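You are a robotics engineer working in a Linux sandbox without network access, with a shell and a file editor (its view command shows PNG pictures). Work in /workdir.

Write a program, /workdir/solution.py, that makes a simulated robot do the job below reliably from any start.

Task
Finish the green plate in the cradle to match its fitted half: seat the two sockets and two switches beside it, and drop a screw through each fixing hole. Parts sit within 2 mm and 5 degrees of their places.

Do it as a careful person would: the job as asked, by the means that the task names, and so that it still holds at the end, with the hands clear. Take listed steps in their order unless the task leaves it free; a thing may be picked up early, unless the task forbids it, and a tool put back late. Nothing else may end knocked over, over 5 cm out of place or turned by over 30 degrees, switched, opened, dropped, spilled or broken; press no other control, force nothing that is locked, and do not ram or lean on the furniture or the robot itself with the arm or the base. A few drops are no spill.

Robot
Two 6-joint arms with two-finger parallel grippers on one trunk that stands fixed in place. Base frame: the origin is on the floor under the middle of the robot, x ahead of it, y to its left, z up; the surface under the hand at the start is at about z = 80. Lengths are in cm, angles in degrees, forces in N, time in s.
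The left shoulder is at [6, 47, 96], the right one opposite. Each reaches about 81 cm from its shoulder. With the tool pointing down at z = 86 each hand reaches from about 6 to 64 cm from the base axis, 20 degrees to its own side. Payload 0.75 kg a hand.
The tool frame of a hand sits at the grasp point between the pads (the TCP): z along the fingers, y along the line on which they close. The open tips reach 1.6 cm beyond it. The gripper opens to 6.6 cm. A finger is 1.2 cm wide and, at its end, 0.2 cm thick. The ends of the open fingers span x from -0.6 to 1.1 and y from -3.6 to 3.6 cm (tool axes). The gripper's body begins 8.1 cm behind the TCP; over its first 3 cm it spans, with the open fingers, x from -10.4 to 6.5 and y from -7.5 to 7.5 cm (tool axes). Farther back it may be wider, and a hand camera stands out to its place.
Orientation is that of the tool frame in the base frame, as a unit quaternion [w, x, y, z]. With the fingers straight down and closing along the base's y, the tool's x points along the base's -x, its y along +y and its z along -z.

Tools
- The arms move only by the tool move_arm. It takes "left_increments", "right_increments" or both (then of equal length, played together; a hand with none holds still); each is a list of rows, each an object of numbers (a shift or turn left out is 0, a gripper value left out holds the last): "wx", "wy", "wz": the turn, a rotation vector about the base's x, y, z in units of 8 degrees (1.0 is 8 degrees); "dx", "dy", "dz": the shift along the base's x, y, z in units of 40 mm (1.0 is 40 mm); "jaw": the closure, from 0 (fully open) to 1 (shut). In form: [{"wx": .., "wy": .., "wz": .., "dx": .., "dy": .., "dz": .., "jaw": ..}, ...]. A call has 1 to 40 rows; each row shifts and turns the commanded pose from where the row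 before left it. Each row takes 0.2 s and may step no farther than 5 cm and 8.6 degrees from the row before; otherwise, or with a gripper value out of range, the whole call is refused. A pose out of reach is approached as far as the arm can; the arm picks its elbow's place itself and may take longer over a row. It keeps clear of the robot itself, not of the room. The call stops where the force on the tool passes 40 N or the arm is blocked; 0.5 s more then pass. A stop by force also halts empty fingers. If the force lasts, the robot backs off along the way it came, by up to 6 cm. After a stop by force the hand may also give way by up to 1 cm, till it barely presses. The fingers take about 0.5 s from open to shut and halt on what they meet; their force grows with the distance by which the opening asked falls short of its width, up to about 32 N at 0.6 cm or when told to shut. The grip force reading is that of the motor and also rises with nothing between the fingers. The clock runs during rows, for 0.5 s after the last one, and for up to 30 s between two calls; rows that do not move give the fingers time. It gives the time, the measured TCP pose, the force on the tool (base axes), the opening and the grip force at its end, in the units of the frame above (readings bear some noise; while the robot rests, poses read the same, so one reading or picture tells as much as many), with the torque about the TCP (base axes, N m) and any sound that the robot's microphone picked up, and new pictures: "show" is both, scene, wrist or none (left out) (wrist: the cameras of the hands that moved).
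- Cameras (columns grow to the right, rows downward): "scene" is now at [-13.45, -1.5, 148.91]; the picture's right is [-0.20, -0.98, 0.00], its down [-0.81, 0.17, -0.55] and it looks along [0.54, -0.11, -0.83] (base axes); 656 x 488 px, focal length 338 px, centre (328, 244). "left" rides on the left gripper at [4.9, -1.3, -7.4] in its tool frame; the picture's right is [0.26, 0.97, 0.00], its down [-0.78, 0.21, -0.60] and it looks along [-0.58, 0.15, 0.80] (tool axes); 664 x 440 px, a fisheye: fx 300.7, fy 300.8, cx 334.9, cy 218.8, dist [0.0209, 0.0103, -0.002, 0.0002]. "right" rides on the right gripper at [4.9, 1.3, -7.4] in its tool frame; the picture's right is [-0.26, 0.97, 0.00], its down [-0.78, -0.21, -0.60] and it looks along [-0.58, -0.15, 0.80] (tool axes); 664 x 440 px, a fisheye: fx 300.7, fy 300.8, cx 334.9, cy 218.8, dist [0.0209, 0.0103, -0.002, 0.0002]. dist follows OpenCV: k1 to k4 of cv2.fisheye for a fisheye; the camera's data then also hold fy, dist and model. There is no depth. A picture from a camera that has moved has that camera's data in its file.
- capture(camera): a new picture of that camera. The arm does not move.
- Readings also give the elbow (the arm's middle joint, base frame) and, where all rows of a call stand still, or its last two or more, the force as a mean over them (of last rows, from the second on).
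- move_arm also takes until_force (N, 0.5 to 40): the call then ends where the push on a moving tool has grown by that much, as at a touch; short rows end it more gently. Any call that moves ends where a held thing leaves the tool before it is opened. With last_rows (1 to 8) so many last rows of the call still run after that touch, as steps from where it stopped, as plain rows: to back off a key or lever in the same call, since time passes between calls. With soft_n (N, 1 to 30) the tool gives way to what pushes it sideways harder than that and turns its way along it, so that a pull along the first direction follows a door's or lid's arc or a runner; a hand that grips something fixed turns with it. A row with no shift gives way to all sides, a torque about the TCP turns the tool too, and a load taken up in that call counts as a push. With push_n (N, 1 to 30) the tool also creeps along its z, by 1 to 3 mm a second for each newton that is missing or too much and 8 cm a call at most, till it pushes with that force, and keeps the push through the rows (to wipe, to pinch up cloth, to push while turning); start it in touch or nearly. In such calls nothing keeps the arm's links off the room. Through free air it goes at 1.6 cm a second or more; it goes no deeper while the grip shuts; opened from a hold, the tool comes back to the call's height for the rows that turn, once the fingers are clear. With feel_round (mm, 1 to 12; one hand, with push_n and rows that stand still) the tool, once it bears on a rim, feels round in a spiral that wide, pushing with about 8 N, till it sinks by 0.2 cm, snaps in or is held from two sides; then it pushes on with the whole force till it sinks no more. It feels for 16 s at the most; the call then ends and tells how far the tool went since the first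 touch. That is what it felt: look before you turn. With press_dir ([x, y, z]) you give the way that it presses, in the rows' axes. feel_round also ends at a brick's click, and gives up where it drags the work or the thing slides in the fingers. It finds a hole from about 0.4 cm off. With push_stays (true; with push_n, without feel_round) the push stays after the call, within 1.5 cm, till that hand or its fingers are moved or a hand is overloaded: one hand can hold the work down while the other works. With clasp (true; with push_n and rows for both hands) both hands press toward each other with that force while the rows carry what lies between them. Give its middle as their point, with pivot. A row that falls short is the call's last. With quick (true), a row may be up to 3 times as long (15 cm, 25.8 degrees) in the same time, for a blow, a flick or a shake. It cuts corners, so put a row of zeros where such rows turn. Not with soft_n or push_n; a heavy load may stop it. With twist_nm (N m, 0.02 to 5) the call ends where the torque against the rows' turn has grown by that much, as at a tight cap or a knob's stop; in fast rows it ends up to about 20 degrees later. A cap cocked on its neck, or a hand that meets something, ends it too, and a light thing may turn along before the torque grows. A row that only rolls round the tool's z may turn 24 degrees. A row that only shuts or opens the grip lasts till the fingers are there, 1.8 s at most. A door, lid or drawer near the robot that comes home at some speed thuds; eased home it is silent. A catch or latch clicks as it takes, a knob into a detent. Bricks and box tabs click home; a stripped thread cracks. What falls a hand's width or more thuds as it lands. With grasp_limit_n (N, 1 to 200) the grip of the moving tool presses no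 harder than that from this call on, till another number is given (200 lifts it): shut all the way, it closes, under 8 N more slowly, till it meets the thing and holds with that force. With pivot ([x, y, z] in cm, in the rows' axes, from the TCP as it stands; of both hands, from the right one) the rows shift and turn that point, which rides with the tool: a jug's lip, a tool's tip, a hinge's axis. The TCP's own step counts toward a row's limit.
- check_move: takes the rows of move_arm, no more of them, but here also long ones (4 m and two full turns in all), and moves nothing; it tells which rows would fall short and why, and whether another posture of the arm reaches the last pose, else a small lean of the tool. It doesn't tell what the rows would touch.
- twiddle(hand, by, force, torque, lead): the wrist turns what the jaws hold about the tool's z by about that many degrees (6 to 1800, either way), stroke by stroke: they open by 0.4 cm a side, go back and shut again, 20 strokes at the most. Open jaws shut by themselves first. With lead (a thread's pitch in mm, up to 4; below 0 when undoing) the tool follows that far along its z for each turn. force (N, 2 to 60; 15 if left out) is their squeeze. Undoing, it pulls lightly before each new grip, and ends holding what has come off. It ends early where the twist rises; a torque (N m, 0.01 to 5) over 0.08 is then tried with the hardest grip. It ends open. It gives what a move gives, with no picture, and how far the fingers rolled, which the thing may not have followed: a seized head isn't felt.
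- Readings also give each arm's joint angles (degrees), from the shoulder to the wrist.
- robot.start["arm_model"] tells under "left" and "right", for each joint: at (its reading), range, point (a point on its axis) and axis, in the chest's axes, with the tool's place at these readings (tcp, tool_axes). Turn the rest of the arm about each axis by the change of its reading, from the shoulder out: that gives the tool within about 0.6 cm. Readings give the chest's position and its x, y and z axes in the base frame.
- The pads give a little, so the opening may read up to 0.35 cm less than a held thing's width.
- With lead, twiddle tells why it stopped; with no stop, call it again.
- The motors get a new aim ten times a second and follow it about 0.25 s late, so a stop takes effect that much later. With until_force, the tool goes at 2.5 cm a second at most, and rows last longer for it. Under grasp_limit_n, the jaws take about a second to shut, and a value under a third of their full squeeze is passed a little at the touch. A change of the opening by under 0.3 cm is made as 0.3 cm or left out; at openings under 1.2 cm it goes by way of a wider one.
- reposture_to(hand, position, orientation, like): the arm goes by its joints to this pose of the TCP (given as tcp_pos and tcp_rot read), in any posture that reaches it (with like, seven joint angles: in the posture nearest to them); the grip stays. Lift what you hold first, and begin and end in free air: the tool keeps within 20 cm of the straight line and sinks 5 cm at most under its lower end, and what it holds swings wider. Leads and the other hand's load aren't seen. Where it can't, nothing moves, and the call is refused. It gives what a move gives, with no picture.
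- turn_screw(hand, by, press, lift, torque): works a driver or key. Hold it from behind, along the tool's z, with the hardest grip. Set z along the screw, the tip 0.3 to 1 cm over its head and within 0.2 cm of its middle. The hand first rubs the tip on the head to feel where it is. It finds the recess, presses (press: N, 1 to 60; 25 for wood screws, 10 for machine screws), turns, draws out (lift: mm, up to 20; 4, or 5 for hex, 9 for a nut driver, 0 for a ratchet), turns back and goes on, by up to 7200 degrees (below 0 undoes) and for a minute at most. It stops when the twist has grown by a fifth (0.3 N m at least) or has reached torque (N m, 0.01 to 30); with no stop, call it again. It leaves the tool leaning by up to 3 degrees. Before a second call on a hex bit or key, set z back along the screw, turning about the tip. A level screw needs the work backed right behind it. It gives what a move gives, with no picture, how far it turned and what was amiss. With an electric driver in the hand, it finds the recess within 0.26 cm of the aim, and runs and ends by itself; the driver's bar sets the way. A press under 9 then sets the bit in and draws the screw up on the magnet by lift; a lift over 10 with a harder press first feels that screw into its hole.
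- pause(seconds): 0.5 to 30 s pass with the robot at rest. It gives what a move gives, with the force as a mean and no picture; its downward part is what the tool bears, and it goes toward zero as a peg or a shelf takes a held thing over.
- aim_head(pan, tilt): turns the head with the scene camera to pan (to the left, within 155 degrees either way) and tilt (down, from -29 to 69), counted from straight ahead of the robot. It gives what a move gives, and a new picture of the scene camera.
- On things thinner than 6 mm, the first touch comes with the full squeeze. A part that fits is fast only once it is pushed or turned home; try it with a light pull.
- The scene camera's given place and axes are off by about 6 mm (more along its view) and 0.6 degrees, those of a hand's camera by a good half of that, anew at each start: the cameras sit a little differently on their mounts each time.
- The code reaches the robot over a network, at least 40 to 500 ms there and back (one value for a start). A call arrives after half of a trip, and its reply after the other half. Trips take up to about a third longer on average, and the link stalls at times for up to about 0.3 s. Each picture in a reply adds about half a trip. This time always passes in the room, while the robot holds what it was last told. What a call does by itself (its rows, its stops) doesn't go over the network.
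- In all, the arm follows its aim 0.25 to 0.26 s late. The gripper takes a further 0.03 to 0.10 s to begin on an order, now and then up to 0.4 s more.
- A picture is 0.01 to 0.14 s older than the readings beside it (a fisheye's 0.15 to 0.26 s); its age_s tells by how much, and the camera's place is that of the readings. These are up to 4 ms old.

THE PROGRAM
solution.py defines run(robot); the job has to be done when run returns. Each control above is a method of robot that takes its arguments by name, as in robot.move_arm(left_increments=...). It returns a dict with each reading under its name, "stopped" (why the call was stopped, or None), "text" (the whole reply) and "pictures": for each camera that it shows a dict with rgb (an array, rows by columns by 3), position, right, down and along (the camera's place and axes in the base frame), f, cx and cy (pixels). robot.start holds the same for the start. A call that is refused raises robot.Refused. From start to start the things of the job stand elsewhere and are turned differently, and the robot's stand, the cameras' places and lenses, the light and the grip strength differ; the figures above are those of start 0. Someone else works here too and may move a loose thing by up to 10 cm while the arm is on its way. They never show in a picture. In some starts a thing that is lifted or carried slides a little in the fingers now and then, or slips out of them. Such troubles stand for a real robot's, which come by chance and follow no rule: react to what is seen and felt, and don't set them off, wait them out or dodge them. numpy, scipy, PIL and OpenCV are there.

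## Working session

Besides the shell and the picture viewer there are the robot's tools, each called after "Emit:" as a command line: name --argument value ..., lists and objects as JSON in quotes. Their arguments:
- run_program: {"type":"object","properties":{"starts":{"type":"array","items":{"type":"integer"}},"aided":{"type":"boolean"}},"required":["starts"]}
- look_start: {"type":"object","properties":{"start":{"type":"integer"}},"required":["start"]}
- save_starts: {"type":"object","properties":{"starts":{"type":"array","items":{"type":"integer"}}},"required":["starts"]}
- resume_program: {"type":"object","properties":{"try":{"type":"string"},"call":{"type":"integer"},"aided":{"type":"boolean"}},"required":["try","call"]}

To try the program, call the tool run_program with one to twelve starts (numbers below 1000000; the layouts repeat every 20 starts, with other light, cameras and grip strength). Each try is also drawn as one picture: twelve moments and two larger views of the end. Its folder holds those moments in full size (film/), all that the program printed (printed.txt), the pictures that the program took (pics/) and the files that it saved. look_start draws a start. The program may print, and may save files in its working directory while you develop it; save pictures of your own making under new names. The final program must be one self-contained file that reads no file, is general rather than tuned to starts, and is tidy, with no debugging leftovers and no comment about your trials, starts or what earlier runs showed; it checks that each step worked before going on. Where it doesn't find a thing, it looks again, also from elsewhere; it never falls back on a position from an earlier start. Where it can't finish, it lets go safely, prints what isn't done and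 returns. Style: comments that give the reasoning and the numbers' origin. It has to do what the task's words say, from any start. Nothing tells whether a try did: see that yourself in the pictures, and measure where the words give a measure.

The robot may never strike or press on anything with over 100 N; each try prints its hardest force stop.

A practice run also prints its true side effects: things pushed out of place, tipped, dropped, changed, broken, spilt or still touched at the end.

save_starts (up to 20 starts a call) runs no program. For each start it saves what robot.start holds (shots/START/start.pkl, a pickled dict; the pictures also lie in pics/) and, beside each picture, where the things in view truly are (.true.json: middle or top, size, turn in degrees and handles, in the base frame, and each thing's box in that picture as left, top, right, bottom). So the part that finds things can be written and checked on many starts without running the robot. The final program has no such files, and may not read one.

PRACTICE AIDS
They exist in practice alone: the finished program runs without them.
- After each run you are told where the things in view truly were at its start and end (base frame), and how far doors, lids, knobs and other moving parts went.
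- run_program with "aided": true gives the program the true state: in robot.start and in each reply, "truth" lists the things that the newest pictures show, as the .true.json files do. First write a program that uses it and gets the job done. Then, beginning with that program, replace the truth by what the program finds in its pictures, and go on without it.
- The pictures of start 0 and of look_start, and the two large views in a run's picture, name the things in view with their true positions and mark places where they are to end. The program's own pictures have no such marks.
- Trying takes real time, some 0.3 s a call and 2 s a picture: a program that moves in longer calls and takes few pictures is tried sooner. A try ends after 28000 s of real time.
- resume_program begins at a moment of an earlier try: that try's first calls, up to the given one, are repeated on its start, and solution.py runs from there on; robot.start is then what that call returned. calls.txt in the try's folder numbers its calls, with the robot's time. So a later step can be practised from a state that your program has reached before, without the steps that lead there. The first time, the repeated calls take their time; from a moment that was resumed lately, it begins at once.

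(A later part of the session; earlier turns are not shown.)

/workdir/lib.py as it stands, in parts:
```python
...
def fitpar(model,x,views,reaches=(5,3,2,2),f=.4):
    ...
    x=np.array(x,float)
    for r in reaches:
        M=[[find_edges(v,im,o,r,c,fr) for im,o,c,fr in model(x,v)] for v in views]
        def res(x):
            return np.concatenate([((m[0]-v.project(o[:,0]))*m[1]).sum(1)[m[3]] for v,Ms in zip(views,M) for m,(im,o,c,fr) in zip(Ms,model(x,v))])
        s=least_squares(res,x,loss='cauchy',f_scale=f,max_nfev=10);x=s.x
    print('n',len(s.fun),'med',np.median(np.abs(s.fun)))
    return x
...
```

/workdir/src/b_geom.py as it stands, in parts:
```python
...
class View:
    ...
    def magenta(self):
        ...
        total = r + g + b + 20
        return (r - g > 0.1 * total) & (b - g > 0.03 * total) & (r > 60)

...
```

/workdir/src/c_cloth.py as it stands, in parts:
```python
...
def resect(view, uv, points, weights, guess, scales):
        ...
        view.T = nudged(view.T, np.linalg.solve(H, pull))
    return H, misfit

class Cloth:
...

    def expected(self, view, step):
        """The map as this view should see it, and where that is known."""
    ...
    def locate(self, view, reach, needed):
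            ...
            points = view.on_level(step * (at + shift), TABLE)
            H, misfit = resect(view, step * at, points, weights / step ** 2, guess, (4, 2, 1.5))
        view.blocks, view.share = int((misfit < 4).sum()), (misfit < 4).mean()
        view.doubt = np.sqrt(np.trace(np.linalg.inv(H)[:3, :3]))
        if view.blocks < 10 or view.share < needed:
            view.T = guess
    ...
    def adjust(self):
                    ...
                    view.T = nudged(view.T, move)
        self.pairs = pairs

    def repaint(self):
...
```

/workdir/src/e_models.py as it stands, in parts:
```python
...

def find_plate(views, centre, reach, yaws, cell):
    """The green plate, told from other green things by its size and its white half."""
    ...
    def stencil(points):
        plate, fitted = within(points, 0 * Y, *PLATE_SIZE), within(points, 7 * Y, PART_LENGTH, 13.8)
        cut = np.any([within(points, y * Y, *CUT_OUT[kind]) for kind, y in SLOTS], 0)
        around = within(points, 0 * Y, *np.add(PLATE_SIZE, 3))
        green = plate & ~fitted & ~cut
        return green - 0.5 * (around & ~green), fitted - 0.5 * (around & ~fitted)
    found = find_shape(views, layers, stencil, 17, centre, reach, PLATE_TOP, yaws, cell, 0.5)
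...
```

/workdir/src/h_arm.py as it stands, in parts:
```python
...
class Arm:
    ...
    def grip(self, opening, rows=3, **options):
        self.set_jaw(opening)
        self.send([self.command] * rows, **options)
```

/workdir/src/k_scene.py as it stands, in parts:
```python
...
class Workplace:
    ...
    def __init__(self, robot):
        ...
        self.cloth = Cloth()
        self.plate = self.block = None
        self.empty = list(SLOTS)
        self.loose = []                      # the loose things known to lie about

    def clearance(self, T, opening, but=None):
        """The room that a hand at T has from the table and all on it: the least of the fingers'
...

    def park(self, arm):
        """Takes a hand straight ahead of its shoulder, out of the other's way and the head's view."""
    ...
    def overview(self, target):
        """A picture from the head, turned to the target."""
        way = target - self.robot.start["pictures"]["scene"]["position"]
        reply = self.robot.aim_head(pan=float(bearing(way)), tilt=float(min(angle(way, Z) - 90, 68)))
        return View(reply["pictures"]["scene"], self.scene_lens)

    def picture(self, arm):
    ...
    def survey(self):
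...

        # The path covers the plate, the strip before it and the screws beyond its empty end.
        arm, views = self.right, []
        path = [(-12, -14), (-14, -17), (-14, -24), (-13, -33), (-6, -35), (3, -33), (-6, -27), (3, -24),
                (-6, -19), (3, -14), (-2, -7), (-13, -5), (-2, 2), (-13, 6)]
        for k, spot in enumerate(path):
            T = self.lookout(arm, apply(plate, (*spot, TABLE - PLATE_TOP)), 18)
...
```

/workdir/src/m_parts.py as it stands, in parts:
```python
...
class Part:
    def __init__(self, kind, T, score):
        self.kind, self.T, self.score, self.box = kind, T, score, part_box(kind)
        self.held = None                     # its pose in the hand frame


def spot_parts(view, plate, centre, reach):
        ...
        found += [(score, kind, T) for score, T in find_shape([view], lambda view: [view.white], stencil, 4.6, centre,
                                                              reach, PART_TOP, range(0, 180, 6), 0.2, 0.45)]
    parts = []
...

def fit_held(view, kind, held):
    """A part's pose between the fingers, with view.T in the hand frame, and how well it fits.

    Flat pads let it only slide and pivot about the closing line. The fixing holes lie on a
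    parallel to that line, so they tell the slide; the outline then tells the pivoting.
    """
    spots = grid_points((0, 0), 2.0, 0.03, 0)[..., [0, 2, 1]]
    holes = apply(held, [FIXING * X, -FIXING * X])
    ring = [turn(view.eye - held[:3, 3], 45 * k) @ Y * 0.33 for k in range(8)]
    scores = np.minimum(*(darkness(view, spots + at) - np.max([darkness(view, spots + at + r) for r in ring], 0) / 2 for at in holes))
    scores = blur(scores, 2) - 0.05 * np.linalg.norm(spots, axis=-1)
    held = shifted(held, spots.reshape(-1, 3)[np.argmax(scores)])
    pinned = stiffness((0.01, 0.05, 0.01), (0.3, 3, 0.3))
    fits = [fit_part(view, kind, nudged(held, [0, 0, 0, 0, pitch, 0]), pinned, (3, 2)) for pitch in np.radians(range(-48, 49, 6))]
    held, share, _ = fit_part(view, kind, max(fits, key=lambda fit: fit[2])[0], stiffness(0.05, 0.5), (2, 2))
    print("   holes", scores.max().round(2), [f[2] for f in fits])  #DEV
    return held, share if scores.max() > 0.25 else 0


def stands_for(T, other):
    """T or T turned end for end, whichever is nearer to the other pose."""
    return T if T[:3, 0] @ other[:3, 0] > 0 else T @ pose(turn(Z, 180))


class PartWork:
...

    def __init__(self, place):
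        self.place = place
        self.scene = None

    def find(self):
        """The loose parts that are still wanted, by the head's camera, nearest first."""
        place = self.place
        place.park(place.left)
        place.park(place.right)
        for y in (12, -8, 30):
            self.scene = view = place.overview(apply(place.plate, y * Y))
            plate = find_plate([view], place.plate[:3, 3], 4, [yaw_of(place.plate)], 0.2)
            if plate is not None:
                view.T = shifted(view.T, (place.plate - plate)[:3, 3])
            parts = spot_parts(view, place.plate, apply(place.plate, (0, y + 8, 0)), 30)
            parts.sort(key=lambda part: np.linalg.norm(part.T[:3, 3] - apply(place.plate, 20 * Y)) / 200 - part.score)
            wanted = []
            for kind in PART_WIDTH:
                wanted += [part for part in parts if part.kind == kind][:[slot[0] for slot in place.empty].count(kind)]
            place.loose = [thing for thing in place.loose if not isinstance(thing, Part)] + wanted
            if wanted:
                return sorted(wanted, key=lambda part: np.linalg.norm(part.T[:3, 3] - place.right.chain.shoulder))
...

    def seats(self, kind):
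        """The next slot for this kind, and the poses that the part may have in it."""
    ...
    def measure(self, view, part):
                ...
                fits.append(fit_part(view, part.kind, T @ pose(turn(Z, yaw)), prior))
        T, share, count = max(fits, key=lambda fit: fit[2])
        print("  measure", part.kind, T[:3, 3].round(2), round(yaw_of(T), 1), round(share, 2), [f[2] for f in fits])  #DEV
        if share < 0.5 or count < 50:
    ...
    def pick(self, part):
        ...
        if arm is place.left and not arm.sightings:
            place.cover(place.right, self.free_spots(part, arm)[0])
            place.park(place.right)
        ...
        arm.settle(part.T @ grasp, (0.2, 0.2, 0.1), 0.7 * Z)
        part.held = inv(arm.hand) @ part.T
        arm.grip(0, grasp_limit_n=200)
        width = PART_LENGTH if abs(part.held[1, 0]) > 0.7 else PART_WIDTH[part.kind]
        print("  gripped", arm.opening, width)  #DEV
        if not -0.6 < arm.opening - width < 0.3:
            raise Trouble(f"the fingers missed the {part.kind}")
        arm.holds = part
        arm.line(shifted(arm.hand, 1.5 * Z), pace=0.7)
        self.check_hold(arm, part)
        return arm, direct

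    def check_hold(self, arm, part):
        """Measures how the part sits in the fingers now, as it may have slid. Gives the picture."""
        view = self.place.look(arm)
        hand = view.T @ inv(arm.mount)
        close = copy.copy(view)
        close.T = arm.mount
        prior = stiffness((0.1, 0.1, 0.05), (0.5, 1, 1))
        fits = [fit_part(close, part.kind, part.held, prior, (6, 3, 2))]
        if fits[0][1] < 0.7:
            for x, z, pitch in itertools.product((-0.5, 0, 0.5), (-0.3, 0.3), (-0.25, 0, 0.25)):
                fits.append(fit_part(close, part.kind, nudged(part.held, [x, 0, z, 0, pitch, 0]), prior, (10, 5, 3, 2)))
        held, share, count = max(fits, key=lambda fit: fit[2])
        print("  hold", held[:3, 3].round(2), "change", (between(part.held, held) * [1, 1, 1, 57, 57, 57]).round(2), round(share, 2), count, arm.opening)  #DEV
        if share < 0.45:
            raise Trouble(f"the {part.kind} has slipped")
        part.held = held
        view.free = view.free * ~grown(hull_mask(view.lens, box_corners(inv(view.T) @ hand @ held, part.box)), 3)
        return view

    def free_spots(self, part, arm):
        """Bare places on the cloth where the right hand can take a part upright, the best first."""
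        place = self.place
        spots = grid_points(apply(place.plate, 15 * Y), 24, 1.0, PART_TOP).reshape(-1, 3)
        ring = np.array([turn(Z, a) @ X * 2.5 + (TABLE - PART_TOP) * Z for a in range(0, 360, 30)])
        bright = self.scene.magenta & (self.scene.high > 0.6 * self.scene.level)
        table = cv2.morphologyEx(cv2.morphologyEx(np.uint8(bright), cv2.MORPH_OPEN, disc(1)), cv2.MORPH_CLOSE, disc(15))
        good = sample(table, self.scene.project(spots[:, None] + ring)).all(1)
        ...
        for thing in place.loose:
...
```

View /workdir/m.png

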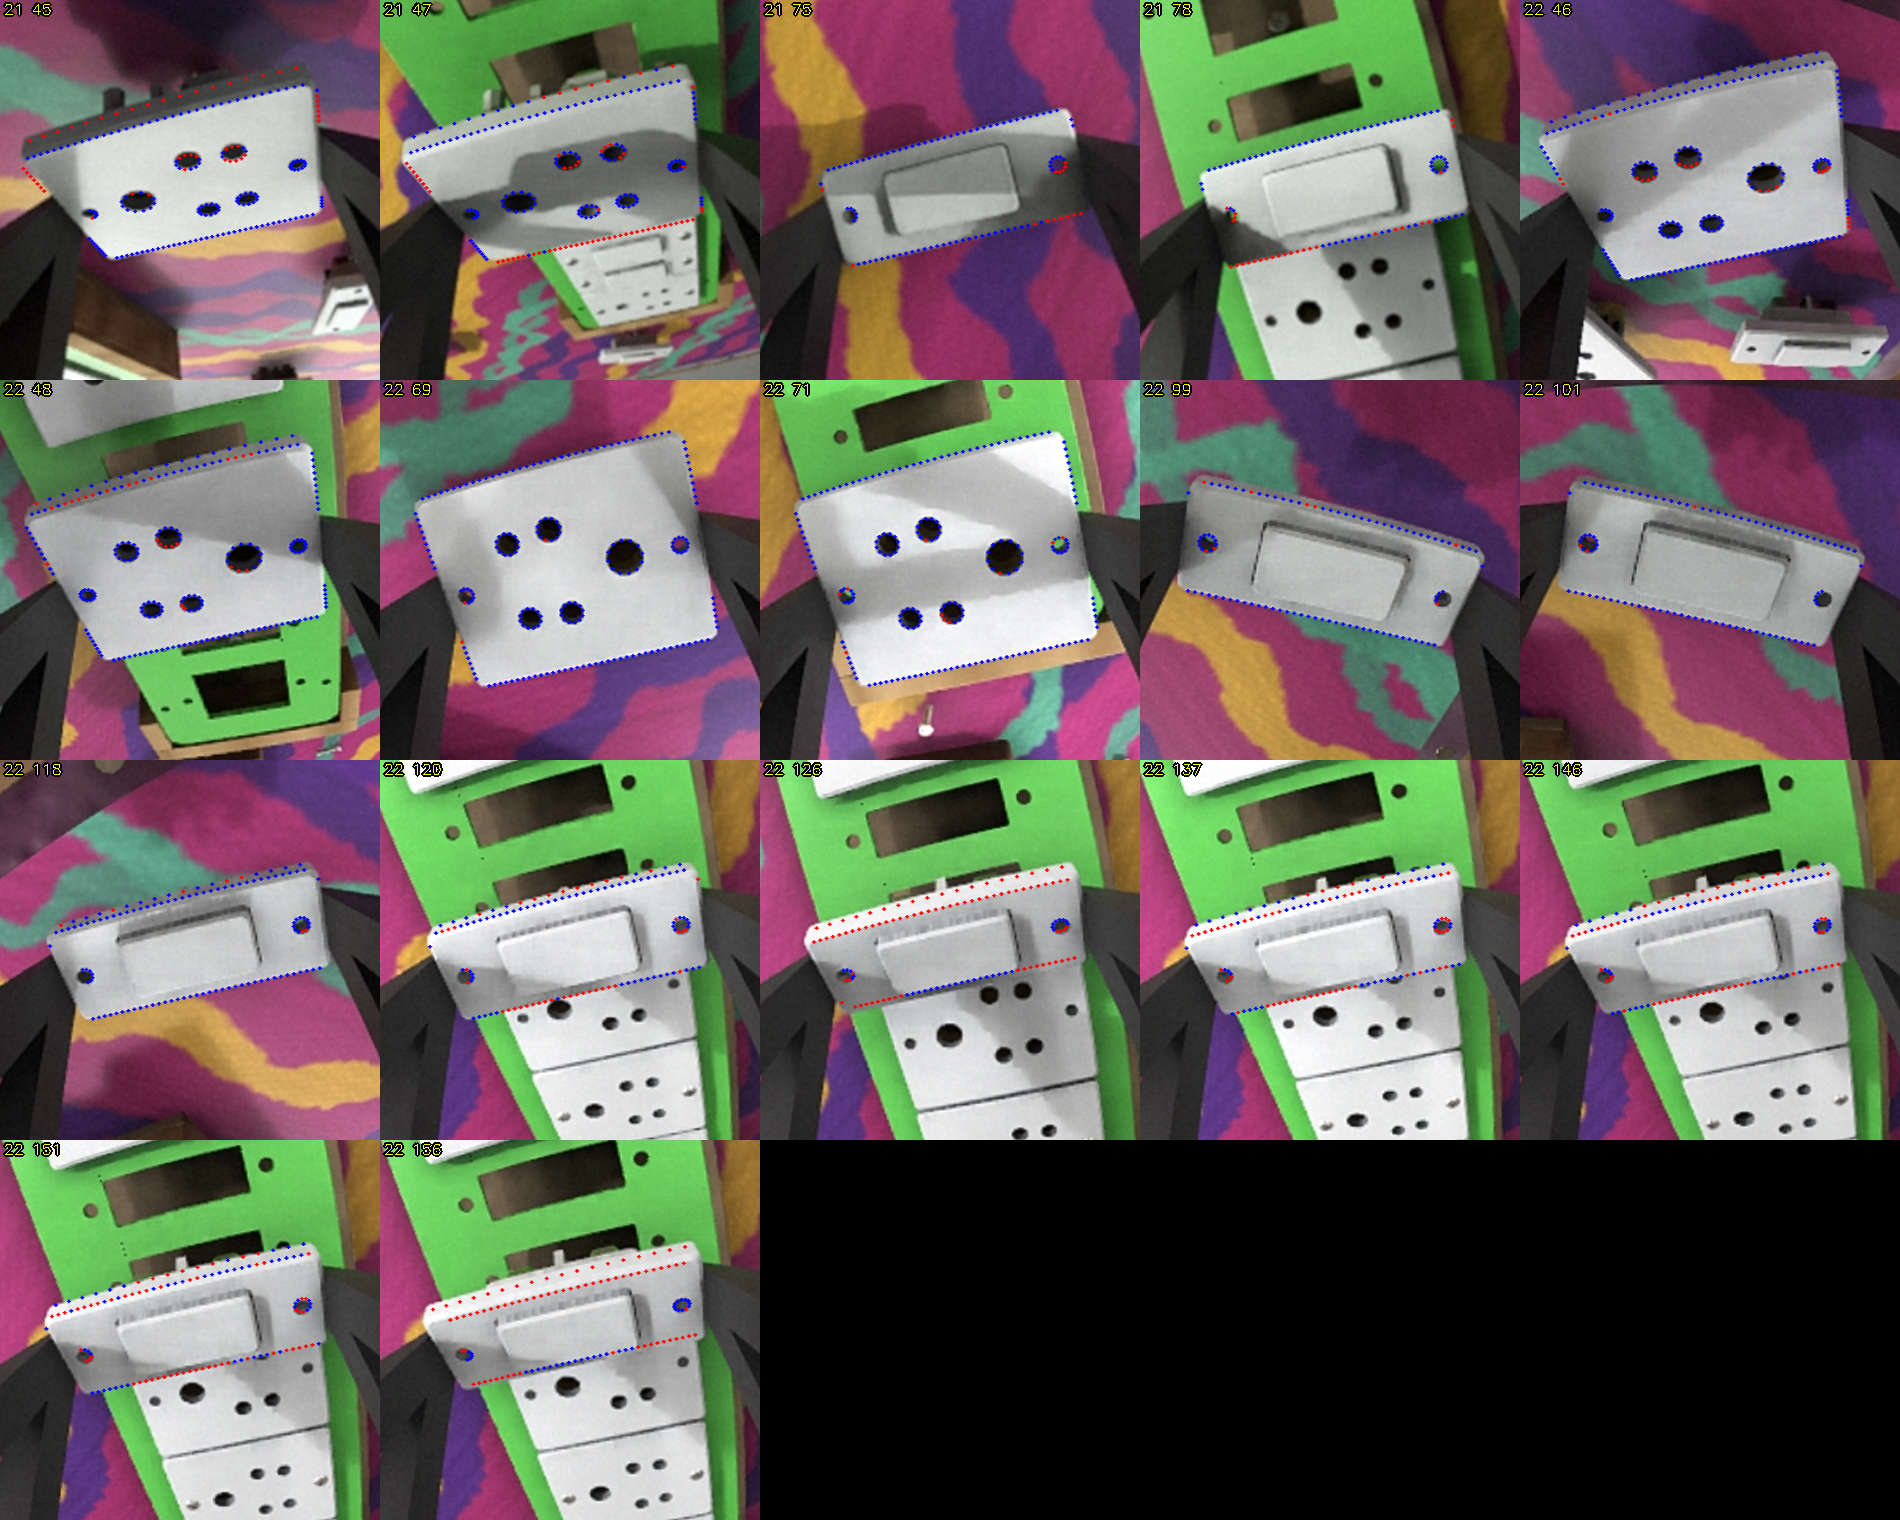

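```bash
cd /workdir && python3 - <<'E'
from ed import *
# ---- cloth: table outline
sub('c_cloth','''    def expected(self, view, step):''','''    def inland(self, points):
        """How far inside the magenta part of the map these points lie; below 0 outside it."""
        magenta = cv2.erode(np.uint8(self.sum < -0.3 * self.weight), disc(2))
        hull = cv2.convexHull(cv2.findNonZero(magenta))
        return [self.CELL * cv2.pointPolygonTest(hull, tuple((p[:2] - self.CORNER) / self.CELL), True) for p in points]

    def expected(self, view, step):''')
sub('c_cloth','''        self.pairs = pairs
''','')
sub('c_cloth','''        view.blocks, view.share = int((misfit < 4).sum()), (misfit < 4).mean()
        view.doubt = np.sqrt(np.trace(np.linalg.inv(H)[:3, :3]))
        if view.blocks < 10 or view.share < needed:''','''        view.blocks, view.share = int((misfit < 4).sum()), (misfit < 4).mean()  #DEV
        if (misfit < 4).sum() < max(10, needed * len(misfit)):''')
sub('c_cloth','H, misfit = resect','misfit = resect')
sub('c_cloth','    return H, misfit','    return misfit')
# ---- scene
cut('k_scene','    def clearance','    def park','''    def obstacles(self, but=None):
        """The poses and boxes of all that stands on the table."""
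        boxes = [(self.plate, CRADLE), (self.plate, ROW), (self.block, BLOCK)]
        boxes += [(thing.T, thing.box) for thing in self.parts + self.screws if thing is not but]
        return [(T, box) for T, box in boxes if T is not None]

    def clearance(self, T, opening, but=None):
        """The room that a hand at T has: the least of the fingers' distance from things and the
        gripper body's from things and table, less 1 cm, as its shape is known only roughly."""
        fingers, body = (apply(T, points) for points in hand_points(opening))
        room = body[:, 2].min() - TABLE - 1
        for at, box in self.obstacles(but):
            room = min(room, box_distance(fingers, at, box).min(), box_distance(body, at, box).min() - 1)
        return room

    def free_spots(self, thing, arm):
        """Bare places on the cloth near a thing, where this arm can set it down and the right
        one take it upright (26 to 52 cm from a shoulder). The best come first."""
        spots = grid_points(self.plate[:3, 3], 40, 1.0, TABLE).reshape(-1, 3)
        ring = np.array([turn(Z, a) @ X * 3.5 for a in range(0, 360, 30)])
        bright = np.uint8(self.scene.magenta & (self.scene.high > 0.6 * self.scene.level))
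        table = cv2.morphologyEx(cv2.morphologyEx(bright, cv2.MORPH_OPEN, disc(1)), cv2.MORPH_CLOSE, disc(15))
        room = np.min([box_distance(spots, T, box) for T, box in self.obstacles(thing)], 0)
        right, own = (np.linalg.norm((spots - one.chain.shoulder)[:, :2], axis=1) for one in (self.right, arm))
        cost = (np.maximum(np.abs(right - 39) - 13, 0) + np.maximum(np.abs(own - 39) - 13, 0) + np.maximum(7 - room, 0)
                + 0.1 * np.linalg.norm(spots - thing.T[:3, 3], axis=1))
        good = sample(table, self.scene.project(spots[:, None] + ring)).all(1) & (room > 4.5) & (right < 57)
        if not good.any():
            raise Trouble("there is no room to set a thing down")
        return spots[good][np.argsort(cost[good])]

''')
sub('k_scene','''        self.plate = self.block = None
        self.empty = list(SLOTS)
        self.loose = []                      # the loose things known to lie about
''','''        self.plate = self.block = None
        self.scene = None                    # the head's newest picture
        self.empty = list(SLOTS)
        self.parts, self.screws = [], []     # the loose ones
''')
sub('k_scene','''        """A picture from the head, turned to the target."""''','''        """A picture from the head, turned to the target. The plate, once known, sets it right."""''')
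sub('k_scene','''        return View(reply["pictures"]["scene"], self.scene_lens)
''','''        self.scene = view = View(reply["pictures"]["scene"], self.scene_lens)
        if self.plate is not None:
            plate = find_plate([view], self.plate[:3, 3], 4, [yaw_of(self.plate)], 0.2, self.empty)
            if plate is not None:
                view.T = shifted(view.T, (self.plate - plate)[:3, 3])
        return view
''')
sub('e_models','def find_plate(views, centre, reach, yaws, cell):','def find_plate(views, centre, reach, yaws, cell, empty=SLOTS):')
sub('e_models','''        cut = np.any([within(points, y * Y, *CUT_OUT[kind]) for kind, y in SLOTS], 0)
''','''        cut = np.any([within(points, y * Y, *CUT_OUT[kind]) for kind, y in SLOTS], 0)
        for kind, y in set(SLOTS) - set(empty):
            fitted |= within(points, y * Y, PART_LENGTH, PART_WIDTH[kind])
''')
sub('b_geom',"& (r > 60)","& (r > 40)")
# ---- parts
cut('m_parts','def fit_held(','def stands_for','''def fit_held(view, kind, held):
    """A part's pose between the fingers, with view.T in the hand frame, or None.

    Flat pads let it only slide and pivot about the closing line. The fixing holes lie on a
    parallel to that line, so they tell the slide; the outline then tells the pivoting.
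    """
    spots = grid_points((0, 0), 2.0, 0.03, 0)[..., [0, 2, 1]]
    ring = [turn(view.eye - held[:3, 3], 45 * k) @ Y * 0.33 for k in range(8)]
    scores = np.min([darkness(view, spots + at) - np.max([darkness(view, spots + at + r) for r in ring], 0) / 2
                     for at in apply(held, [FIXING * X, -FIXING * X])], 0)
    scores = blur(scores, 2) - 0.1 * np.linalg.norm(spots, axis=-1)
    print("   holes", scores.max().round(2))  #DEV
    if scores.max() < 0.08:
        return None
    held = shifted(held, spots.reshape(-1, 3)[np.argmax(scores)])
    fits = []
    for pitch in range(-50, 51, 5):
        T, _, count = fit_part(view, kind, nudged(held, [0, 0, 0, 0, np.radians(pitch), 0]),
                               stiffness((0.01, 0.05, 0.01), 0.1), (3, 2))
        fits.append((count - min(abs(pitch), 15), T))
    return max(fits, key=lambda fit: fit[0])[1]


''')
sub('m_parts','''        self.held = None                     # its pose in the hand frame
''','''        self.held = None                     # its pose in the hand frame
        self.sure = False                    # whether that is known well enough for the slot
''')
sub('m_parts',"range(0, 180, 6), 0.2, 0.45)]","range(0, 180, 6), 0.2, 0.55)]")
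cut('m_parts','    def __init__(self, place):','    def seats','''    def __init__(self, place):
        self.place = place

    def find(self):
        """The loose parts that are still wanted, by the head's camera, nearest first."""
        place = self.place
        place.park(place.left)
        place.park(place.right)
        for y in (12, -8, 30):
            parts = spot_parts(place.overview(apply(place.plate, y * Y)), place.plate, apply(place.plate, (y + 8) * Y), 30)
            parts.sort(key=lambda part: np.linalg.norm(part.T[:3, 3] - apply(place.plate, 20 * Y)) / 200 - part.score)
            place.parts = []
            for kind in PART_WIDTH:
                place.parts += [part for part in parts if part.kind == kind][:[slot[0] for slot in place.empty].count(kind)]
            print("found", [(p.kind, round(float(p.score), 2), p.T[:2, 3].round(1).tolist()) for p in parts])  #DEV
            if place.parts:
                return sorted(place.parts, key=lambda part: np.linalg.norm(part.T[:3, 3] - place.right.chain.shoulder)
                              + 100 * (part.score < 0.68))
        raise Trouble("no loose part is in view")

''')
sub('m_parts','''        T, share, count = max(fits, key=lambda fit: fit[2])
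        print("  measure"''','''        holes = np.array(part_holes(part.kind)) * (1, 1, 0)
        T, share, count = max(fits, key=lambda fit: fit[2] * darkness(view, apply(fit[0], holes)).mean())
        print("  measure"''')
sub('m_parts',"place.cover(place.right, self.free_spots(part, arm)[0])","place.cover(place.right, place.free_spots(part, arm)[0])")
cut('m_parts','        part.held = inv(arm.hand) @ part.T\n',None,'''        arm.grip(0, grasp_limit_n=200)
        width = PART_LENGTH if abs(grasp[0, 1]) > 0.7 else PART_WIDTH[part.kind]
        print("  gripped", arm.opening, width)  #DEV
        if not -0.6 < arm.opening - width < 0.3:
            raise Trouble(f"the fingers missed the {part.kind}")

        # While the part still stands on the table its height and level are known, which a
        # single picture tells only roughly.
        view = place.look(arm)
        centred = shifted(part.T, arm.hand[:3, 1] * -apply(inv(arm.hand), part.T[:3, 3])[1])
        part.T = fit_part(view, part.kind, centred, stiffness((0.1, 0.1, 0.003), (0.05, 0.3, 2)), (4, 2, 2))[0]
        part.held, part.sure, arm.holds = inv(arm.hand) @ part.T, True, part
        arm.line(shifted(arm.hand, 1.0 * Z), pace=0.7)
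        return arm, direct

    def check_hold(self, arm, part):
        """Measures how the part sits in the fingers now, and gives the picture.

        A part that slides goes down by its weight. That much is taken from the picture, which
        is good to 0.3 mm across the line of sight and 1.5 mm along it; any other change
        leaves the pose unsure.
        """
        view = self.place.look(arm)
        close = copy.copy(view)
        close.T = arm.mount
        seen = fit_held(close, part.kind, part.held) if arm.opening > 1 else None
        if seen is None:
            raise Trouble(f"the {part.kind} has slipped")
        change, down = between(part.held, seen), -part.held[:3, 2]
        sight = unit((seen[:3, 3] - close.eye) * (1, 0, 1))
        weight = np.diag([1, 0, 1]) / 0.03 ** 2 + np.outer(sight, sight) * (0.15 ** -2 - 0.03 ** -2)
        slide = down @ weight @ change[:3] / (down @ weight @ down + 0.2 ** -2)
        rest = change[:3] - slide * down
        part.sure &= rest @ weight @ rest < 12 and abs(change[4]) < np.radians(8)
        print("  hold", part.sure, (change * [1, 1, 1, 57, 57, 57]).round(2), "slide", round(slide, 2), "rest", round(rest @ weight @ rest, 1))  #DEV
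        part.held = shifted(part.held, slide * down + rest - sight * (sight @ rest)) if part.sure else seen
        view.free = view.free * ~grown(hull_mask(view.lens, box_corners(inv(arm.mount) @ part.held, part.box)), 3)
        return view

    def set_down(self, arm, part):
        """Stands the part on a free spot, from which the right hand can take it anew."""
        place = self.place
        for spot in place.free_spots(part, arm)[:60]:
            swing = bearing(spot - arm.chain.shoulder) - bearing(arm.hand[:3, 3] - arm.chain.shoulder)
            for extra in (0, 30, -30, 60, -60, 90, -90):
                goal = pose(turn(Z, yaw_of(arm.hand @ part.held) + swing + extra), spot + (PART_TOP - TABLE) * Z)
                hand = goal @ inv(part.held)
                if place.clearance(hand, arm.WIDE, part) > 0.5 and all(
                        arm.posture(shifted(hand, height * Z)) is not None for height in (0, 5)):
                    print("  stage", spot.round(1), extra)  #DEV
                    arm.travel(shifted(hand, 1.5 * Z), PLATE_TOP + 3.2)
                    self.check_hold(arm, part)
                    arm.settle(shifted(goal @ inv(part.held), 0.5 * Z), (0.5, 0.5, 0.2), Z, 2)
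                    arm.line(shifted(goal @ inv(part.held), -0.1 * Z), pace=0.2, free=False)
                    arm.release(arm.WIDE)
                    return
        raise Trouble(f"the {part.kind} cannot be set down")

    def seat(self, arm, part):
        """Lowers the part into its slot: the terminals first, which have room, then the body,
        which has 1 mm a side. A body that meets the plate stops 1 cm over its seat; one that
        goes in gets on till the fingertips meet the plate, and drops the rest when let go.
        Tells whether it went in."""
        place = self.place
        slot, seats = self.seats(part.kind)
        turned = 0 if part.kind == "socket" else int((seats[0] @ inv(part.held))[:3, 0] @ place.plate[:3, 1] > 0)

        def over(height):
            return shifted(self.seats(part.kind)[1][turned], height * Z) @ inv(part.held)

        def offset():
            return apply(inv(self.seats(part.kind)[1][0]), (arm.hand @ part.held)[:3, 3])
        arm.travel(over(3.0), PLATE_TOP + 3.5)
        for _ in range(4):
            place.fit_plate([self.check_hold(arm, part)], (5, 3, 2))
            if not part.sure:
                return False
            arm.settle(over(2.0), (0.12, 0.15, 0.25), 0.6 * Z)
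            arm.settle(over(1.35), (0.07, 0.07, 0.15), 0.4 * Z)
            lowest = PLATE_TOP + 0.05 - apply(over(0), hand_points(arm.opening)[0])[:, 2].min()
            for height in (0.65, lowest):
                arm.line(over(max(height, lowest, 0.1)), pace=0.15, free=False)
                print("  down", offset().round(2), round(lowest, 2))  #DEV
                if offset()[2] > 0.9:
                    break
            if offset()[2] < 0.7:
                arm.release(arm.WIDE)
                return True
            arm.line(shifted(arm.hand, (2.8 - offset()[2]) * Z), pace=0.5, free=False)
        return False

    def is_seated(self, view, slot):
        """Whether a picture shows the slot's part in its place: the task allows 2 mm and 5 degrees."""
        kind, y = slot
        seat = self.place.plate @ pose(None, (0, y, FLANGE))
        T, share, count = fit_part(view, kind, seat, stiffness((0.1, 0.1, 0.02), 1), (6, 3, 2))
        off = between(seat, T)
        print("  seated", (off * [1, 1, 1, 57, 57, 57]).round(2), round(share, 2), count)  #DEV
        return share > 0.55 and count > 40 and np.abs(off[:3]).max() < 0.2 and np.linalg.norm(off[3:]) < np.radians(5)

    def step(self):
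        """Takes one part, and seats it or brings it to where it can be taken better."""
        part = self.find()[0]
        arm, direct = self.pick(part)
        slot = self.seats(part.kind)[0]
        if not (direct and self.seat(arm, part)):
            self.set_down(arm, part)
        elif self.is_seated(self.place.look(arm), slot):
            self.place.empty.remove(slot)
            self.place.parts.remove(part)
        else:
            raise Trouble(f"the {part.kind} does not sit in its slot")
''')
sub('h_arm','''        self.send([self.command] * rows, **options)''','''        self.send([self.command] * rows, **options)

    def release(self, opening, rise=4):
        """Lets go without strain in the arm, which would else jump, and lifts the hand."""
        self.follow([self.q], free=False)
        self.grip(opening)
        self.holds = None
        self.line(shifted(self.hand, rise * Z))''')
# ---- spotting screws
cut('p_spot_screws','def spot_screws',None,'''def spot_screws(views, place, centre, reach):
    """The loose screws in these pictures. Tacks and the screws that hold block and cradle
    down look the same from above, but do not stand proud."""
    def floor(screw):
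        on_block = place.block is not None and within(apply(inv(place.block), screw.head), 0 * Z, *(2 * BLOCK[1, :2] - 0.2))
        return BLOCK_TOP if on_block else TABLE
    found = []
    for height in (SHANK, SHANK + 0.8, SHANK + 1.8):      # on the cloth, in one of the block's holes, on the block
        found += find_heads(views, np.r_[centre[:2], TABLE + height], reach, 0.08, 0.33)
    for level in (TABLE, BLOCK_TOP):
        found += [screw for screw in find_lying(views, centre, reach, level, range(0, 360, 10), 0.08, 0.25) if floor(screw) == level]
    # The table goes on for 2.8 cm beyond the magenta, under a dark hem and a wooden strip.
    found = [focused(views, screw) for screw, inland in zip(found, place.cloth.inland([screw.middle for screw in found]))
             if inland > -2.2 and box_distance(screw.head, place.plate, CRADLE + [0 * Z, 5 * Z]) > 0]
    screws = []
    for screw in sorted(found, key=lambda screw: -screw.score):
        proud = screw.lying or 0.4 < screw.head[2] - floor(screw) < SHANK + 0.25
        if proud and screw.score > 0.35 and all(box_distance(screw.head, other.T, other.box) > 0.3 for other in screws):
            screws.append(screw)
    return screws


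def fit_held_screw(views, mount, screw):
    """The screw between the fingers, in the hand frame, from pictures with a socket behind it.

    It mirrors what is round it, so it is told only as a thin shape darker than the white. The
    brighter of the pictures is taken at each pixel, which takes out holes and most shadow.
    """
    view = copy.copy(views[0])
    view.T = mount
    fingers = grown(finger_mask(view.lens, mount, view.opening), 1)
    near = np.linalg.norm(view.lens.pixels - view.project(screw.head), axis=-1) < 60
    light = np.max([one.low / np.percentile(one.low[near & ~fingers], 85) for one in views], 0)
    light = np.float32(np.where(fingers, 1, blur(light, 0.6)))
    shade = ramp(light / (cv2.morphologyEx(light, cv2.MORPH_CLOSE, disc(8)) + 0.01), 0.9, 0.55)
    used = near & ~fingers & grown(finger_mask(view.lens, mount @ np.eye(4), 0) | True, 0)
    uv, dark = view.lens.pixels[used], 2 * shade[used] - 1

    def best_of(start, shifts, pitches, leans):
        across = unit(np.cross(Y, start.head - view.eye))
        found = []
        for shift, pitch, lean in itertools.product(shifts, pitches, leans):
            head = start.head + shift * across
            axis = unit(turn(Y, pitch) @ start.axis + np.radians(lean) * Y)
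            ends = np.array([head, head + (SHANK - 0.04) * axis])
            (a, b), scale = view.project(ends), view.lens.f[0] / np.linalg.norm(ends - view.eye, axis=1)
            along = np.clip((uv - a) @ (b - a) / ((b - a) @ (b - a) + 1e-9), 0, 1)
            shank = np.linalg.norm(uv - a - np.outer(along, b - a), axis=1) - SHANK_RADIUS * scale[1]
            flat = np.hypot(np.cos(np.radians(angle(axis, head - view.eye))), 0.35)
            cap = np.linalg.norm((uv - a) / (1, min(flat, 1)), axis=1) - HEAD_RADIUS * scale[0]
            score = ramp(np.minimum(shank, cap), 0.7, -0.7) @ dark
            found.append((score - 60 * np.linalg.norm(head - screw.head) - 0.2 * angle(axis, screw.axis), head, axis))
        score, head, axis = max(found, key=lambda match: match[0])
        return Screw(head, axis, score)
    rough = best_of(screw, (-0.2, 0, 0.2), range(-72, 73, 6), (-10, -5, 0, 5, 10))
    return best_of(rough, np.linspace(-0.15, 0.15, 7), range(-8, 9), (-3, -1.5, 0, 1.5, 3))
''')
sub('p_spot_screws','''    used = near & ~fingers & grown(finger_mask(view.lens, mount @ np.eye(4), 0) | True, 0)
''','''    used = near & ~fingers & (np.abs(view.meet_plane[..., 1]) < 0.7)
'''.replace('view.meet_plane[..., 1]','view.eye[1] + 10.5 * view.lens.all_rays @ mount[1, :3]'))
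sub('p_spot_screws','''        self.misses = 0
''','''        self.middle, self.tip = head + 0.8 * axis, head + SHANK * axis
''')
sub('p_spot_screws','screw.head + 0.8 * screw.axis','screw.middle')
sub('p_spot_screws','''"""Steel discs of a head's size on the centre's level, as standing screws."""''','''"""Standing screws whose heads are on the centre's level. A domed head's outline lies 0.07 lower."""''')
sub('p_spot_screws','centre[2], [0], cell, least)','centre[2] - 0.07, [0], cell, least)')
sub('p_spot_screws','Screw(T[:3, 3], -Z, score)','Screw(T[:3, 3] + 0.07 * Z, -Z, score)')
sub('p_spot_screws','''        across = unit(np.cross(Z, axis)) if self.lying else Y
''','''        across = unit(np.cross(Z + 1e-6 * X, axis))
''')
E
cat > src/q_screws.py <<'E'


# ---------------------------------------------------------------- the screws

class ScrewWork:
    """Drops the screws in, with the right hand. A screw is held by its head, where it can
    pivot about the closing line under a push of 1 to 2 N at its tip."""
    SLANT = 20                   # degrees toward the camera at which the tip shows clear of the fingers
    FACE = PLATE_TOP + FLANGE
    CARRY = FACE + 3.0           # the fingertips' height on the way

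    def __init__(self, place):
        self.place, self.arm = place, place.right
        self.open = [(slot, x) for slot in SLOTS for x in (FIXING, -FIXING)]
        self.held = None                     # the screw that is held, in the hand frame
        self.searches = 0

    def spot(self, views):
        place = self.place
        place.screws = spot_screws(views, place, apply(place.plate, (-1, -21, 0)), 28)
        print("screws", [(round(float(s.score), 2), int(s.lying), s.head.round(1).tolist()) for s in place.screws])  #DEV

    def search(self):
        """Looks the table over anew, each time from other sides and a little farther."""
        place, views = self.place, []
        self.searches += 1
        spread = 1 + 0.15 * min(self.searches, 3)
        self.arm.set_jaw(self.arm.WIDE)
        for x, y in place.ROUND:
            target = apply(place.plate, (x if x < 0 else x * spread + 3, (y + 15) * spread - 15, TABLE - PLATE_TOP))
            T = place.lookout(self.arm, target, 18, (0, 50, -50)[self.searches % 3])
            if T is not None:
                self.arm.travel(T, place.HIGH - 1)
                views.append(place.look(self.arm))
                if views[-1].located:
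                    place.cloth.add(views[-1])
        self.spot(views)

    def choose_grasp(self, screw):
        """The hand's pose and opening. A lying screw is taken across its length with the
        fingertips on the table, a standing one from any side and at the slant that suits the hole."""
        arm, options = self.arm, []
        outward = bearing(screw.head - arm.chain.shoulder)
        yaws = bearing(screw.axis) + np.array([0, 180]) if screw.lying else outward + np.arange(-150, 151, 15)
        for yaw, tilt, lean, aside in itertools.product(yaws, (-30, -20, -10, 0, 10, 20, 30), (0, 8, -8), (0.1, 0.3, -0.25)):
            R = aimed(yaw, tilt)
            if screw.lying:
                R = turn(screw.axis, 1.5 * lean) @ R
                T = pose(R, screw.head - aside * R[:, 0])
                T[2, 3] = screw.head[2] - HEAD_RADIUS + 0.06 + 0.5 * abs(R[2, 0]) + 0.4 * abs(R[2, 1])
                depth = -apply(inv(T), screw.head)[2]
                cost = 0.3 * angle(R.T @ screw.axis, turn(Y, self.SLANT) @ Z) + 200 * max(0.2 - depth, 0)
            elif lean == 0:
                T = pose(R, screw.head - R @ (aside, 0, -0.55))
                cost = abs(tilt + self.SLANT) + 15 * (tilt > -10) + abs(yaw - outward) / 15
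            else:
                continue
            options.append((cost + 30 * abs(aside - 0.1), T))
        best = np.inf, None, None
        for cost, T in sorted(options, key=lambda option: option[0]):
            for opening, extra in ((1.6, 0), (1.25, 8)):
                if cost + extra < best[0]:
                    room = self.place.clearance(T, opening, screw)
                    total = cost + extra + 150 * max(0.6 - room, 0)
                    if room > 0.02 and total < best[0] and all(arm.posture(shifted(T, h * Z)) is not None for h in (0, 4)):
                        best = total, T, opening
        if best[1] is None:
            raise Trouble("the fingers have no room at a screw")
        print("grasp", screw.head.round(2), screw.lying, "cost", round(best[0]), best[2], "axis", (best[1][:3, :3].T @ screw.axis).round(2), "room", round(self.place.clearance(best[1], best[2], screw), 2))  #DEV
        return best[1:]

    def pick(self, screw):
        place, arm = self.place, self.arm
        place.screws.remove(screw)
        grasp, opening = self.choose_grasp(screw)
        arm.set_jaw(3.0)
        arm.travel(shifted(grasp, max(2.2, self.FACE + 0.6 - grasp[2, 3]) * Z), self.CARRY)
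        view = place.look(arm)
        seen = [focused([view], screw)] if screw.lying else find_heads([view], screw.head, 0.4, 0.02, 0)
        print("  seen", [(round(float(s.score), 2), (s.head - screw.head).round(2), round(angle(s.axis, screw.axis))) for s in seen[:1]])  #DEV
        if not seen or seen[0].score < 0.3 or np.linalg.norm(seen[0].head - screw.head) > 0.35:
            raise Trouble("a screw is not where it was seen")
        grasp = shifted(grasp, seen[0].head - screw.head)
        arm.set_jaw(opening)
        arm.settle(shifted(grasp, max(1.1, TABLE + 2.3 - grasp[2, 3]) * Z), (0.12, 0.12, 0.2), 0.5 * Z)
        if screw.lying:
            arm.settle(shifted(grasp, 0.3 * Z), (0.12, 0.12, 0.15), 0.5 * Z)
            arm.line(shifted(grasp, -0.1 * Z), pace=0.15, free=False)
        else:
            arm.settle(grasp, (0.13, 0.1, 0.1), 0.3 * Z, 4)
        arm.grip(0, grasp_limit_n=200)
        hand = inv(arm.hand)
        self.held = Screw(apply(hand, seen[0].head) * (1, 0, 1), unit(hand[:3, :3] @ screw.axis * (1, 0, 1)), 0)
        print("  gripped", arm.opening, apply(hand, seen[0].head).round(2))  #DEV
        arm.holds = screw
        self.check_grip()
        arm.line(shifted(arm.hand, 2.0 * Z), pace=0.3, free=False)

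    def check_grip(self):
        """The pads give a little: a head reads 0.43, the shank under 0.2."""
        if not 0.3 < self.arm.opening < 0.65:
            raise Trouble("the fingers do not hold a screw's head")

    def slant(self):
        return np.degrees(np.arctan2(self.held.axis[0], self.held.axis[2]))

    def straighten(self):
        """Pivots the held screw to the right slant against a side of the block.

        The hand tilts till the screw hangs within 30 degrees of plumb, so that the tip slides
        and does not jam; it brings the shank flat to the wood and then turns about the head.
        """
        place, arm, head = self.place, self.arm, self.held.head
        way = np.sign(self.slant() - self.SLANT)
        first = float(np.clip(-self.slant() + way * min(30, abs(self.slant() - self.SLANT)), -50, 42))
        options = []
        for out, along in itertools.product((X, -X, Y, -Y), (0, 0.5, -0.5)):
            if place.block is None:
                break
            edge = apply(place.block, (out + along * np.cross(Z, out)) * BLOCK[1])
            out = place.block[:3, :3] @ out

            def at(gap, height, tilt):
                R = aimed(bearing(way * out), tilt)
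                return pose(R, edge + (gap + SHANK_RADIUS) * out + height * Z - R @ head)
            low = 0.65 - head[2] * 0.8
            path = [at(2.2, 3.5, first), at(2.2, low, first), at(0, low, first), at(0, low, -self.SLANT), at(1, 3, -self.SLANT)]
            postures = [arm.posture(T) for T in path]
            near = min([np.linalg.norm((other.middle - edge - out)[:2]) for other in place.screws], default=9)
            if all(q is not None for q in postures) and near > 2.5 and min(place.clearance(T, 0.5) for T in path) > 0.1:
                options.append((max(np.abs(q[3:] - (0, 1.2, 0)).sum() for q in postures) + abs(along), path))
        if not options:
            raise Trouble("there is no free side of the block to turn the screw against")
        path = min(options, key=lambda option: option[0])[1]
        print("  straighten from", round(self.slant()), "first", first, "at", apply(inv(place.block), path[2][:3, 3]).round(1))  #DEV
        arm.travel(path[0], self.CARRY)
        place.look(arm)
        arm.settle(path[1], (0.2, 0.3, 0.2), 0.5 * Z, 3)
        arm.line(*path[2:4], pace=0.5, free=False)
        arm.line(path[4], free=False)
        self.held = Screw(head, turn(Y, self.SLANT) @ Z, 0)

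    def plumb(self, tip):
        """The hand's pose at which the held screw hangs plumb with its tip there."""
        R = aimed(bearing(tip - self.arm.chain.shoulder), -self.slant())
        R = cv2.Rodrigues(np.cross(R @ self.held.axis, -Z))[0] @ R
        return pose(R, tip - R @ self.held.tip)

    def measure(self, slot):
        """Measures how the screw sits in the fingers, before the face of the nearer socket."""
        place, arm, views = self.place, self.arm, []
        y = min((y for kind, y in SLOTS if kind == "socket"), key=lambda y: abs(y - slot[1]))
        for aside, distance in ((-0.45, 3.0), (0.45, 1.8)):
            backdrop = apply(place.plate, (0.3, y + aside, FLANGE))
            T = self.plumb(backdrop)
            T = shifted(T, distance * unit((T @ arm.mount)[:3, 3] - backdrop))
            if views or np.linalg.norm(T[:3, 3] - arm.hand[:3, 3]) < 7:
                arm.line(T)
            else:
                arm.travel(T, self.CARRY)
            self.check_grip()
            views.append(place.look(arm))
        before = self.held  #DEV
        self.held = fit_held_screw(views, arm.mount, self.held)
        print("  held", self.place.robot.n, self.held.head.round(2), "slant", round(self.slant(), 1), "lean", round(57 * self.held.axis[1], 1), "score", round(self.held.score), "tip moved", (self.held.tip - before.tip).round(2))  #DEV
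        HELD.append((views, arm.mount, before, self.held))  #DEV

    def insert(self, slot, x):
        """Pecks at the hole till the tip goes in, and tells whether it did.

        The rounded tip draws the loose part under it from 1.2 mm off. Each push goes only 3 mm
        beyond where the tip is (2 N), so that a miss hardly pivots the screw.
        """
        place, arm = self.place, self.arm
        seat = place.plate @ pose(None, (0, slot[1], FLANGE))
        under = apply(seat, x * X)

        def tip():
            return apply(arm.hand, self.held.tip)
        arm.line(self.plumb(under + 1.3 * Z))
        view = place.look(arm)
        view.free = view.free * ~grown(hull_mask(view.lens, box_corners(inv(arm.mount) @ self.held.T, Screw.box)), 1)
        T, share, _ = fit_part(view, slot[0], seat, stiffness((0.1, 0.1, 0.001), (0.01, 0.01, 1)), (5, 3, 2))
        target = apply(T if share > 0.4 else seat, x * X)
        print("  hole", (target - under).round(2), round(share, 2))  #DEV
        for _ in range(2):
            arm.settle(self.plumb(target + 0.35 * Z), (0.08, 0.07, 0.15), 0.4 * Z, 4)
            arm.line(self.plumb(target - 0.25 * Z), pace=0.12, free=False)
            depth, gain = self.FACE - tip()[2], 1
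            print("  peck", self.place.robot.n, (tip() - target).round(2))  #DEV
            while 0.03 < depth < 0.75 and gain > 0.07:
                aim = under if depth > 0.2 else target
                arm.line(self.plumb(aim - min(depth + 0.33, 0.95) * Z), pace=0.12, free=False)
                depth, gain = self.FACE - tip()[2], self.FACE - tip()[2] - depth
                print("    on", (tip() - target).round(2))  #DEV
            if depth > 0.72:
                return True
            arm.line(shifted(arm.hand, (depth + 0.8) * Z), pace=0.3, free=False)
        return False

    def step(self):
        """Brings one screw into the next open hole; the standing ones go first, as they are in the way."""
        place, arm = self.place, self.arm
        if not place.screws:
            self.search()
        if not place.screws:
            raise Trouble("no loose screw is in view")
        self.pick(min(place.screws, key=lambda screw: screw.lying - screw.head[2] / 10 - min(screw.score, 0.5) * 10))
        slot, x = self.open[0]
        for _ in range(5):
            if not 6 < self.slant() < 38:
                self.straighten()
            self.measure(slot)
            if 6 < self.slant() < 38 and self.insert(slot, x):
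                break
        else:
            raise Trouble("a screw does not go into its hole")
        arm.release(1.6, 2.5)
        place.look(arm)
        self.open.pop(0)

    def set_down(self):
        """Lays the held screw on a free spot, from which it can be taken anew."""
        place, arm = self.place, self.arm
        spot = place.free_spots(arm.holds, arm)[0]
        T = pose(aimed(bearing(spot - arm.chain.shoulder)), spot + 2.2 * Z)
        arm.travel(T, self.CARRY)
        arm.line(shifted(T, (TABLE + 0.15 - min(apply(T, self.held.tip)[2], T[2, 3] - 0.2)) * Z), pace=0.4, free=False)
        arm.release(3.0)
E
python3 - <<'E'
from ed import *
sub('k_scene','''        # The path covers the plate, the strip before it and the screws beyond its empty end.
        arm, views = self.right, []
        path = [(-12, -14), (-14, -17), (-14, -24), (-13, -33), (-6, -35), (3, -33), (-6, -27), (3, -24),
                (-6, -19), (3, -14), (-2, -7), (-13, -5), (-2, 2), (-13, 6)]
        for k, spot in enumerate(path):''','''        arm, views = self.right, []
        for k, spot in enumerate(self.ROUND):''')
sub('k_scene','''in reach

''','''in reach
    # Places to look at, in the plate's frame: the plate, the strip before it, the table beyond its empty end.
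    ROUND = [(-12, -14), (-14, -17), (-14, -24), (-13, -33), (-6, -35), (3, -33), (-6, -27), (3, -24),
             (-6, -19), (3, -14), (-2, -7), (-13, -5), (-2, 2), (-13, 6)]

''')
E
cat > src/z_job.py <<'E'


# ---------------------------------------------------------------- the job

class Job:
    def __init__(self, robot):
        self.place = Workplace(robot)
        self.parts, self.screws = PartWork(self.place), ScrewWork(self.place)
        self.troubles = Trouble, robot.Refused

    def persist(self, step, left, allowed):
        """Repeats a step till nothing is left for it, within so many rounds."""
        for _ in range(allowed):
            if not left:
                return
            checkpoint(self)  #DEV
            try:
                step()
            except self.troubles as trouble:
                print(f"Trying again: {trouble}.")
                say(self.place.robot.n, trouble)  #DEV
                self.free_hands()
        if left:
            raise Trouble("too many tries have failed")

    def free_hands(self):
        """Sets down what a hand still holds, and lifts the hands clear."""
        for arm in (self.place.left, self.place.right):
            if arm.opening < 0.1:
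                arm.holds = None
            if arm.holds is None:
                arm.follow([arm.q], free=False)
                arm.grip(arm.opening + 1.2)
            rise = PLATE_TOP + 4 - arm.hand[2, 3]
            if rise > 0:
                arm.line(shifted(arm.hand, rise * Z), pace=0.7, free=False)
            if isinstance(arm.holds, Part):
                self.parts.set_down(arm, arm.holds)
            elif arm.holds is not None:
                self.screws.set_down()

    def do(self):
        self.screws.spot(self.place.survey())
        self.work()

    def work(self):
        self.persist(self.parts.step, self.place.empty, 20)
        self.persist(self.screws.step, self.screws.open, 20)
        self.place.park(self.place.right)
E
cat > dev/t_full.py <<'E'
HELD=[]
def checkpoint(J):
    R=J.place.robot
    print('=====',R.n+getattr(R,'base',0),len(J.place.empty),len(J.screws.open))
    if CKPT and type(R).__name__=='Replay' and R.n in CKPT: dump((J.place,J),f'/workdir/st/{R.name}_{R.n}.pkl')
CKPT=globals().get('CKPT',())
def verdict(J):
    R=J.place.robot;W=J.place
    W.overview(apply(W.plate,-10*Y));T=list(R.truth)
    W.right.set_jaw(6.6);W.right.travel(W.lookout(W.right,apply(W.plate,-7*Y),15),W.HIGH);W.picture(W.right);T+=R.truth
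    pl=[t for t in T if t['name']=='half-fitted plate'][0];P=inv(pose(turn(Z,pl['yaw']+90),[*pl['centre'][:2],PLATE_TOP]))
    bad=[]
    for kind,y in SLOTS:
        ok=[t for t in T if kind in t['name'] and np.abs(apply(P,t['centre'])-(0,y,-.55 if kind=='socket' else -.37)).max()<.21 and t['tilt']<4 and abs((t['yaw']-pl['yaw']+90)%(360 if kind=='socket' else 180)-90)<5]
        if not ok: bad.append((kind,y))
        for x in (FIXING,-FIXING):
            s=[apply(P,t['centre'])[2].round(2) for t in T if t['name']=='fixing screw' and np.abs(apply(P,t['centre'])[:2]-(x,y)).max()<.3]
            print('screw',kind,y,x,s)
            if not s or s[0]>-.1: bad.append((x,y,s[:1]))
    say('VERDICT','OK' if not bad else bad)
def main(robot):
    global J
    J=Job(robot)
    try: J.do()
    except Trouble as e: say('gave up',robot.n,e)
    if robot.truth: verdict(J)
E
python3 mk.py dev/state.py dev/rec.py dev/t_full.py
cat > t.py <<'E'
exec(open('lib.py').read())
exec(open('dev/state.py').read())
W,P=load('runs/014_start21/state_21.pkl',None);arm=W.right
R=Replay('016_start21');V=[]
for n,(name,kw,r) in enumerate(R.log):
    if name=='capture':
        v=View(R.get(n)['pictures']['right'],arm.lens);v.opening=.43;V.append(v)
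it=[]
for k in (0,10,40,60,80,84,88,96):
    t0=time.time();s=fit_held_screw([V[k],V[k+2]],arm.mount,Screw(np.array([.12,0,-.31]),Z,0));v=copy.copy(V[k]);v.T=arm.mount
    print(k//2,s.head,np.degrees(s.axis[:2]),round(s.score),time.time()-t0)
    it.append((v.rgb,v.project(s.head)-(0,15),40,k,v.project(np.array([s.head,s.tip])),np.argwhere(grown(finger_mask(v.lens,v.T,.43),1)&~finger_mask(v.lens,v.T,.43))[:,::-1]))
tiles(it,4,400)
E
python3 t.py
```

```text
0 [ 0.12  0.   -0.31] [6.956 4.981] 181 0.25704479217529297
5 [ 0.12  0.   -0.31] [13.773  6.464] 224 0.23540067672729492
20 [ 0.12  0.   -0.31] [-4.994  0.   ] 174 0.21920537948608398
30 [ 0.12  0.   -0.31] [7.971 1.499] 223 0.2102644443511963
40 [ 0.12  0.   -0.31] [10.912  3.488] 238 0.22390508651733398
42 [ 0.12  0.   -0.31] [8.963 0.   ] 230 0.2303473949432373
44 [ 0.12  0.   -0.31] [18.647  1.499] 248 0.22322821617126465
48 [ 0.12  0.   -0.31] [20.521  1.987] 227 0.22481489181518555
```

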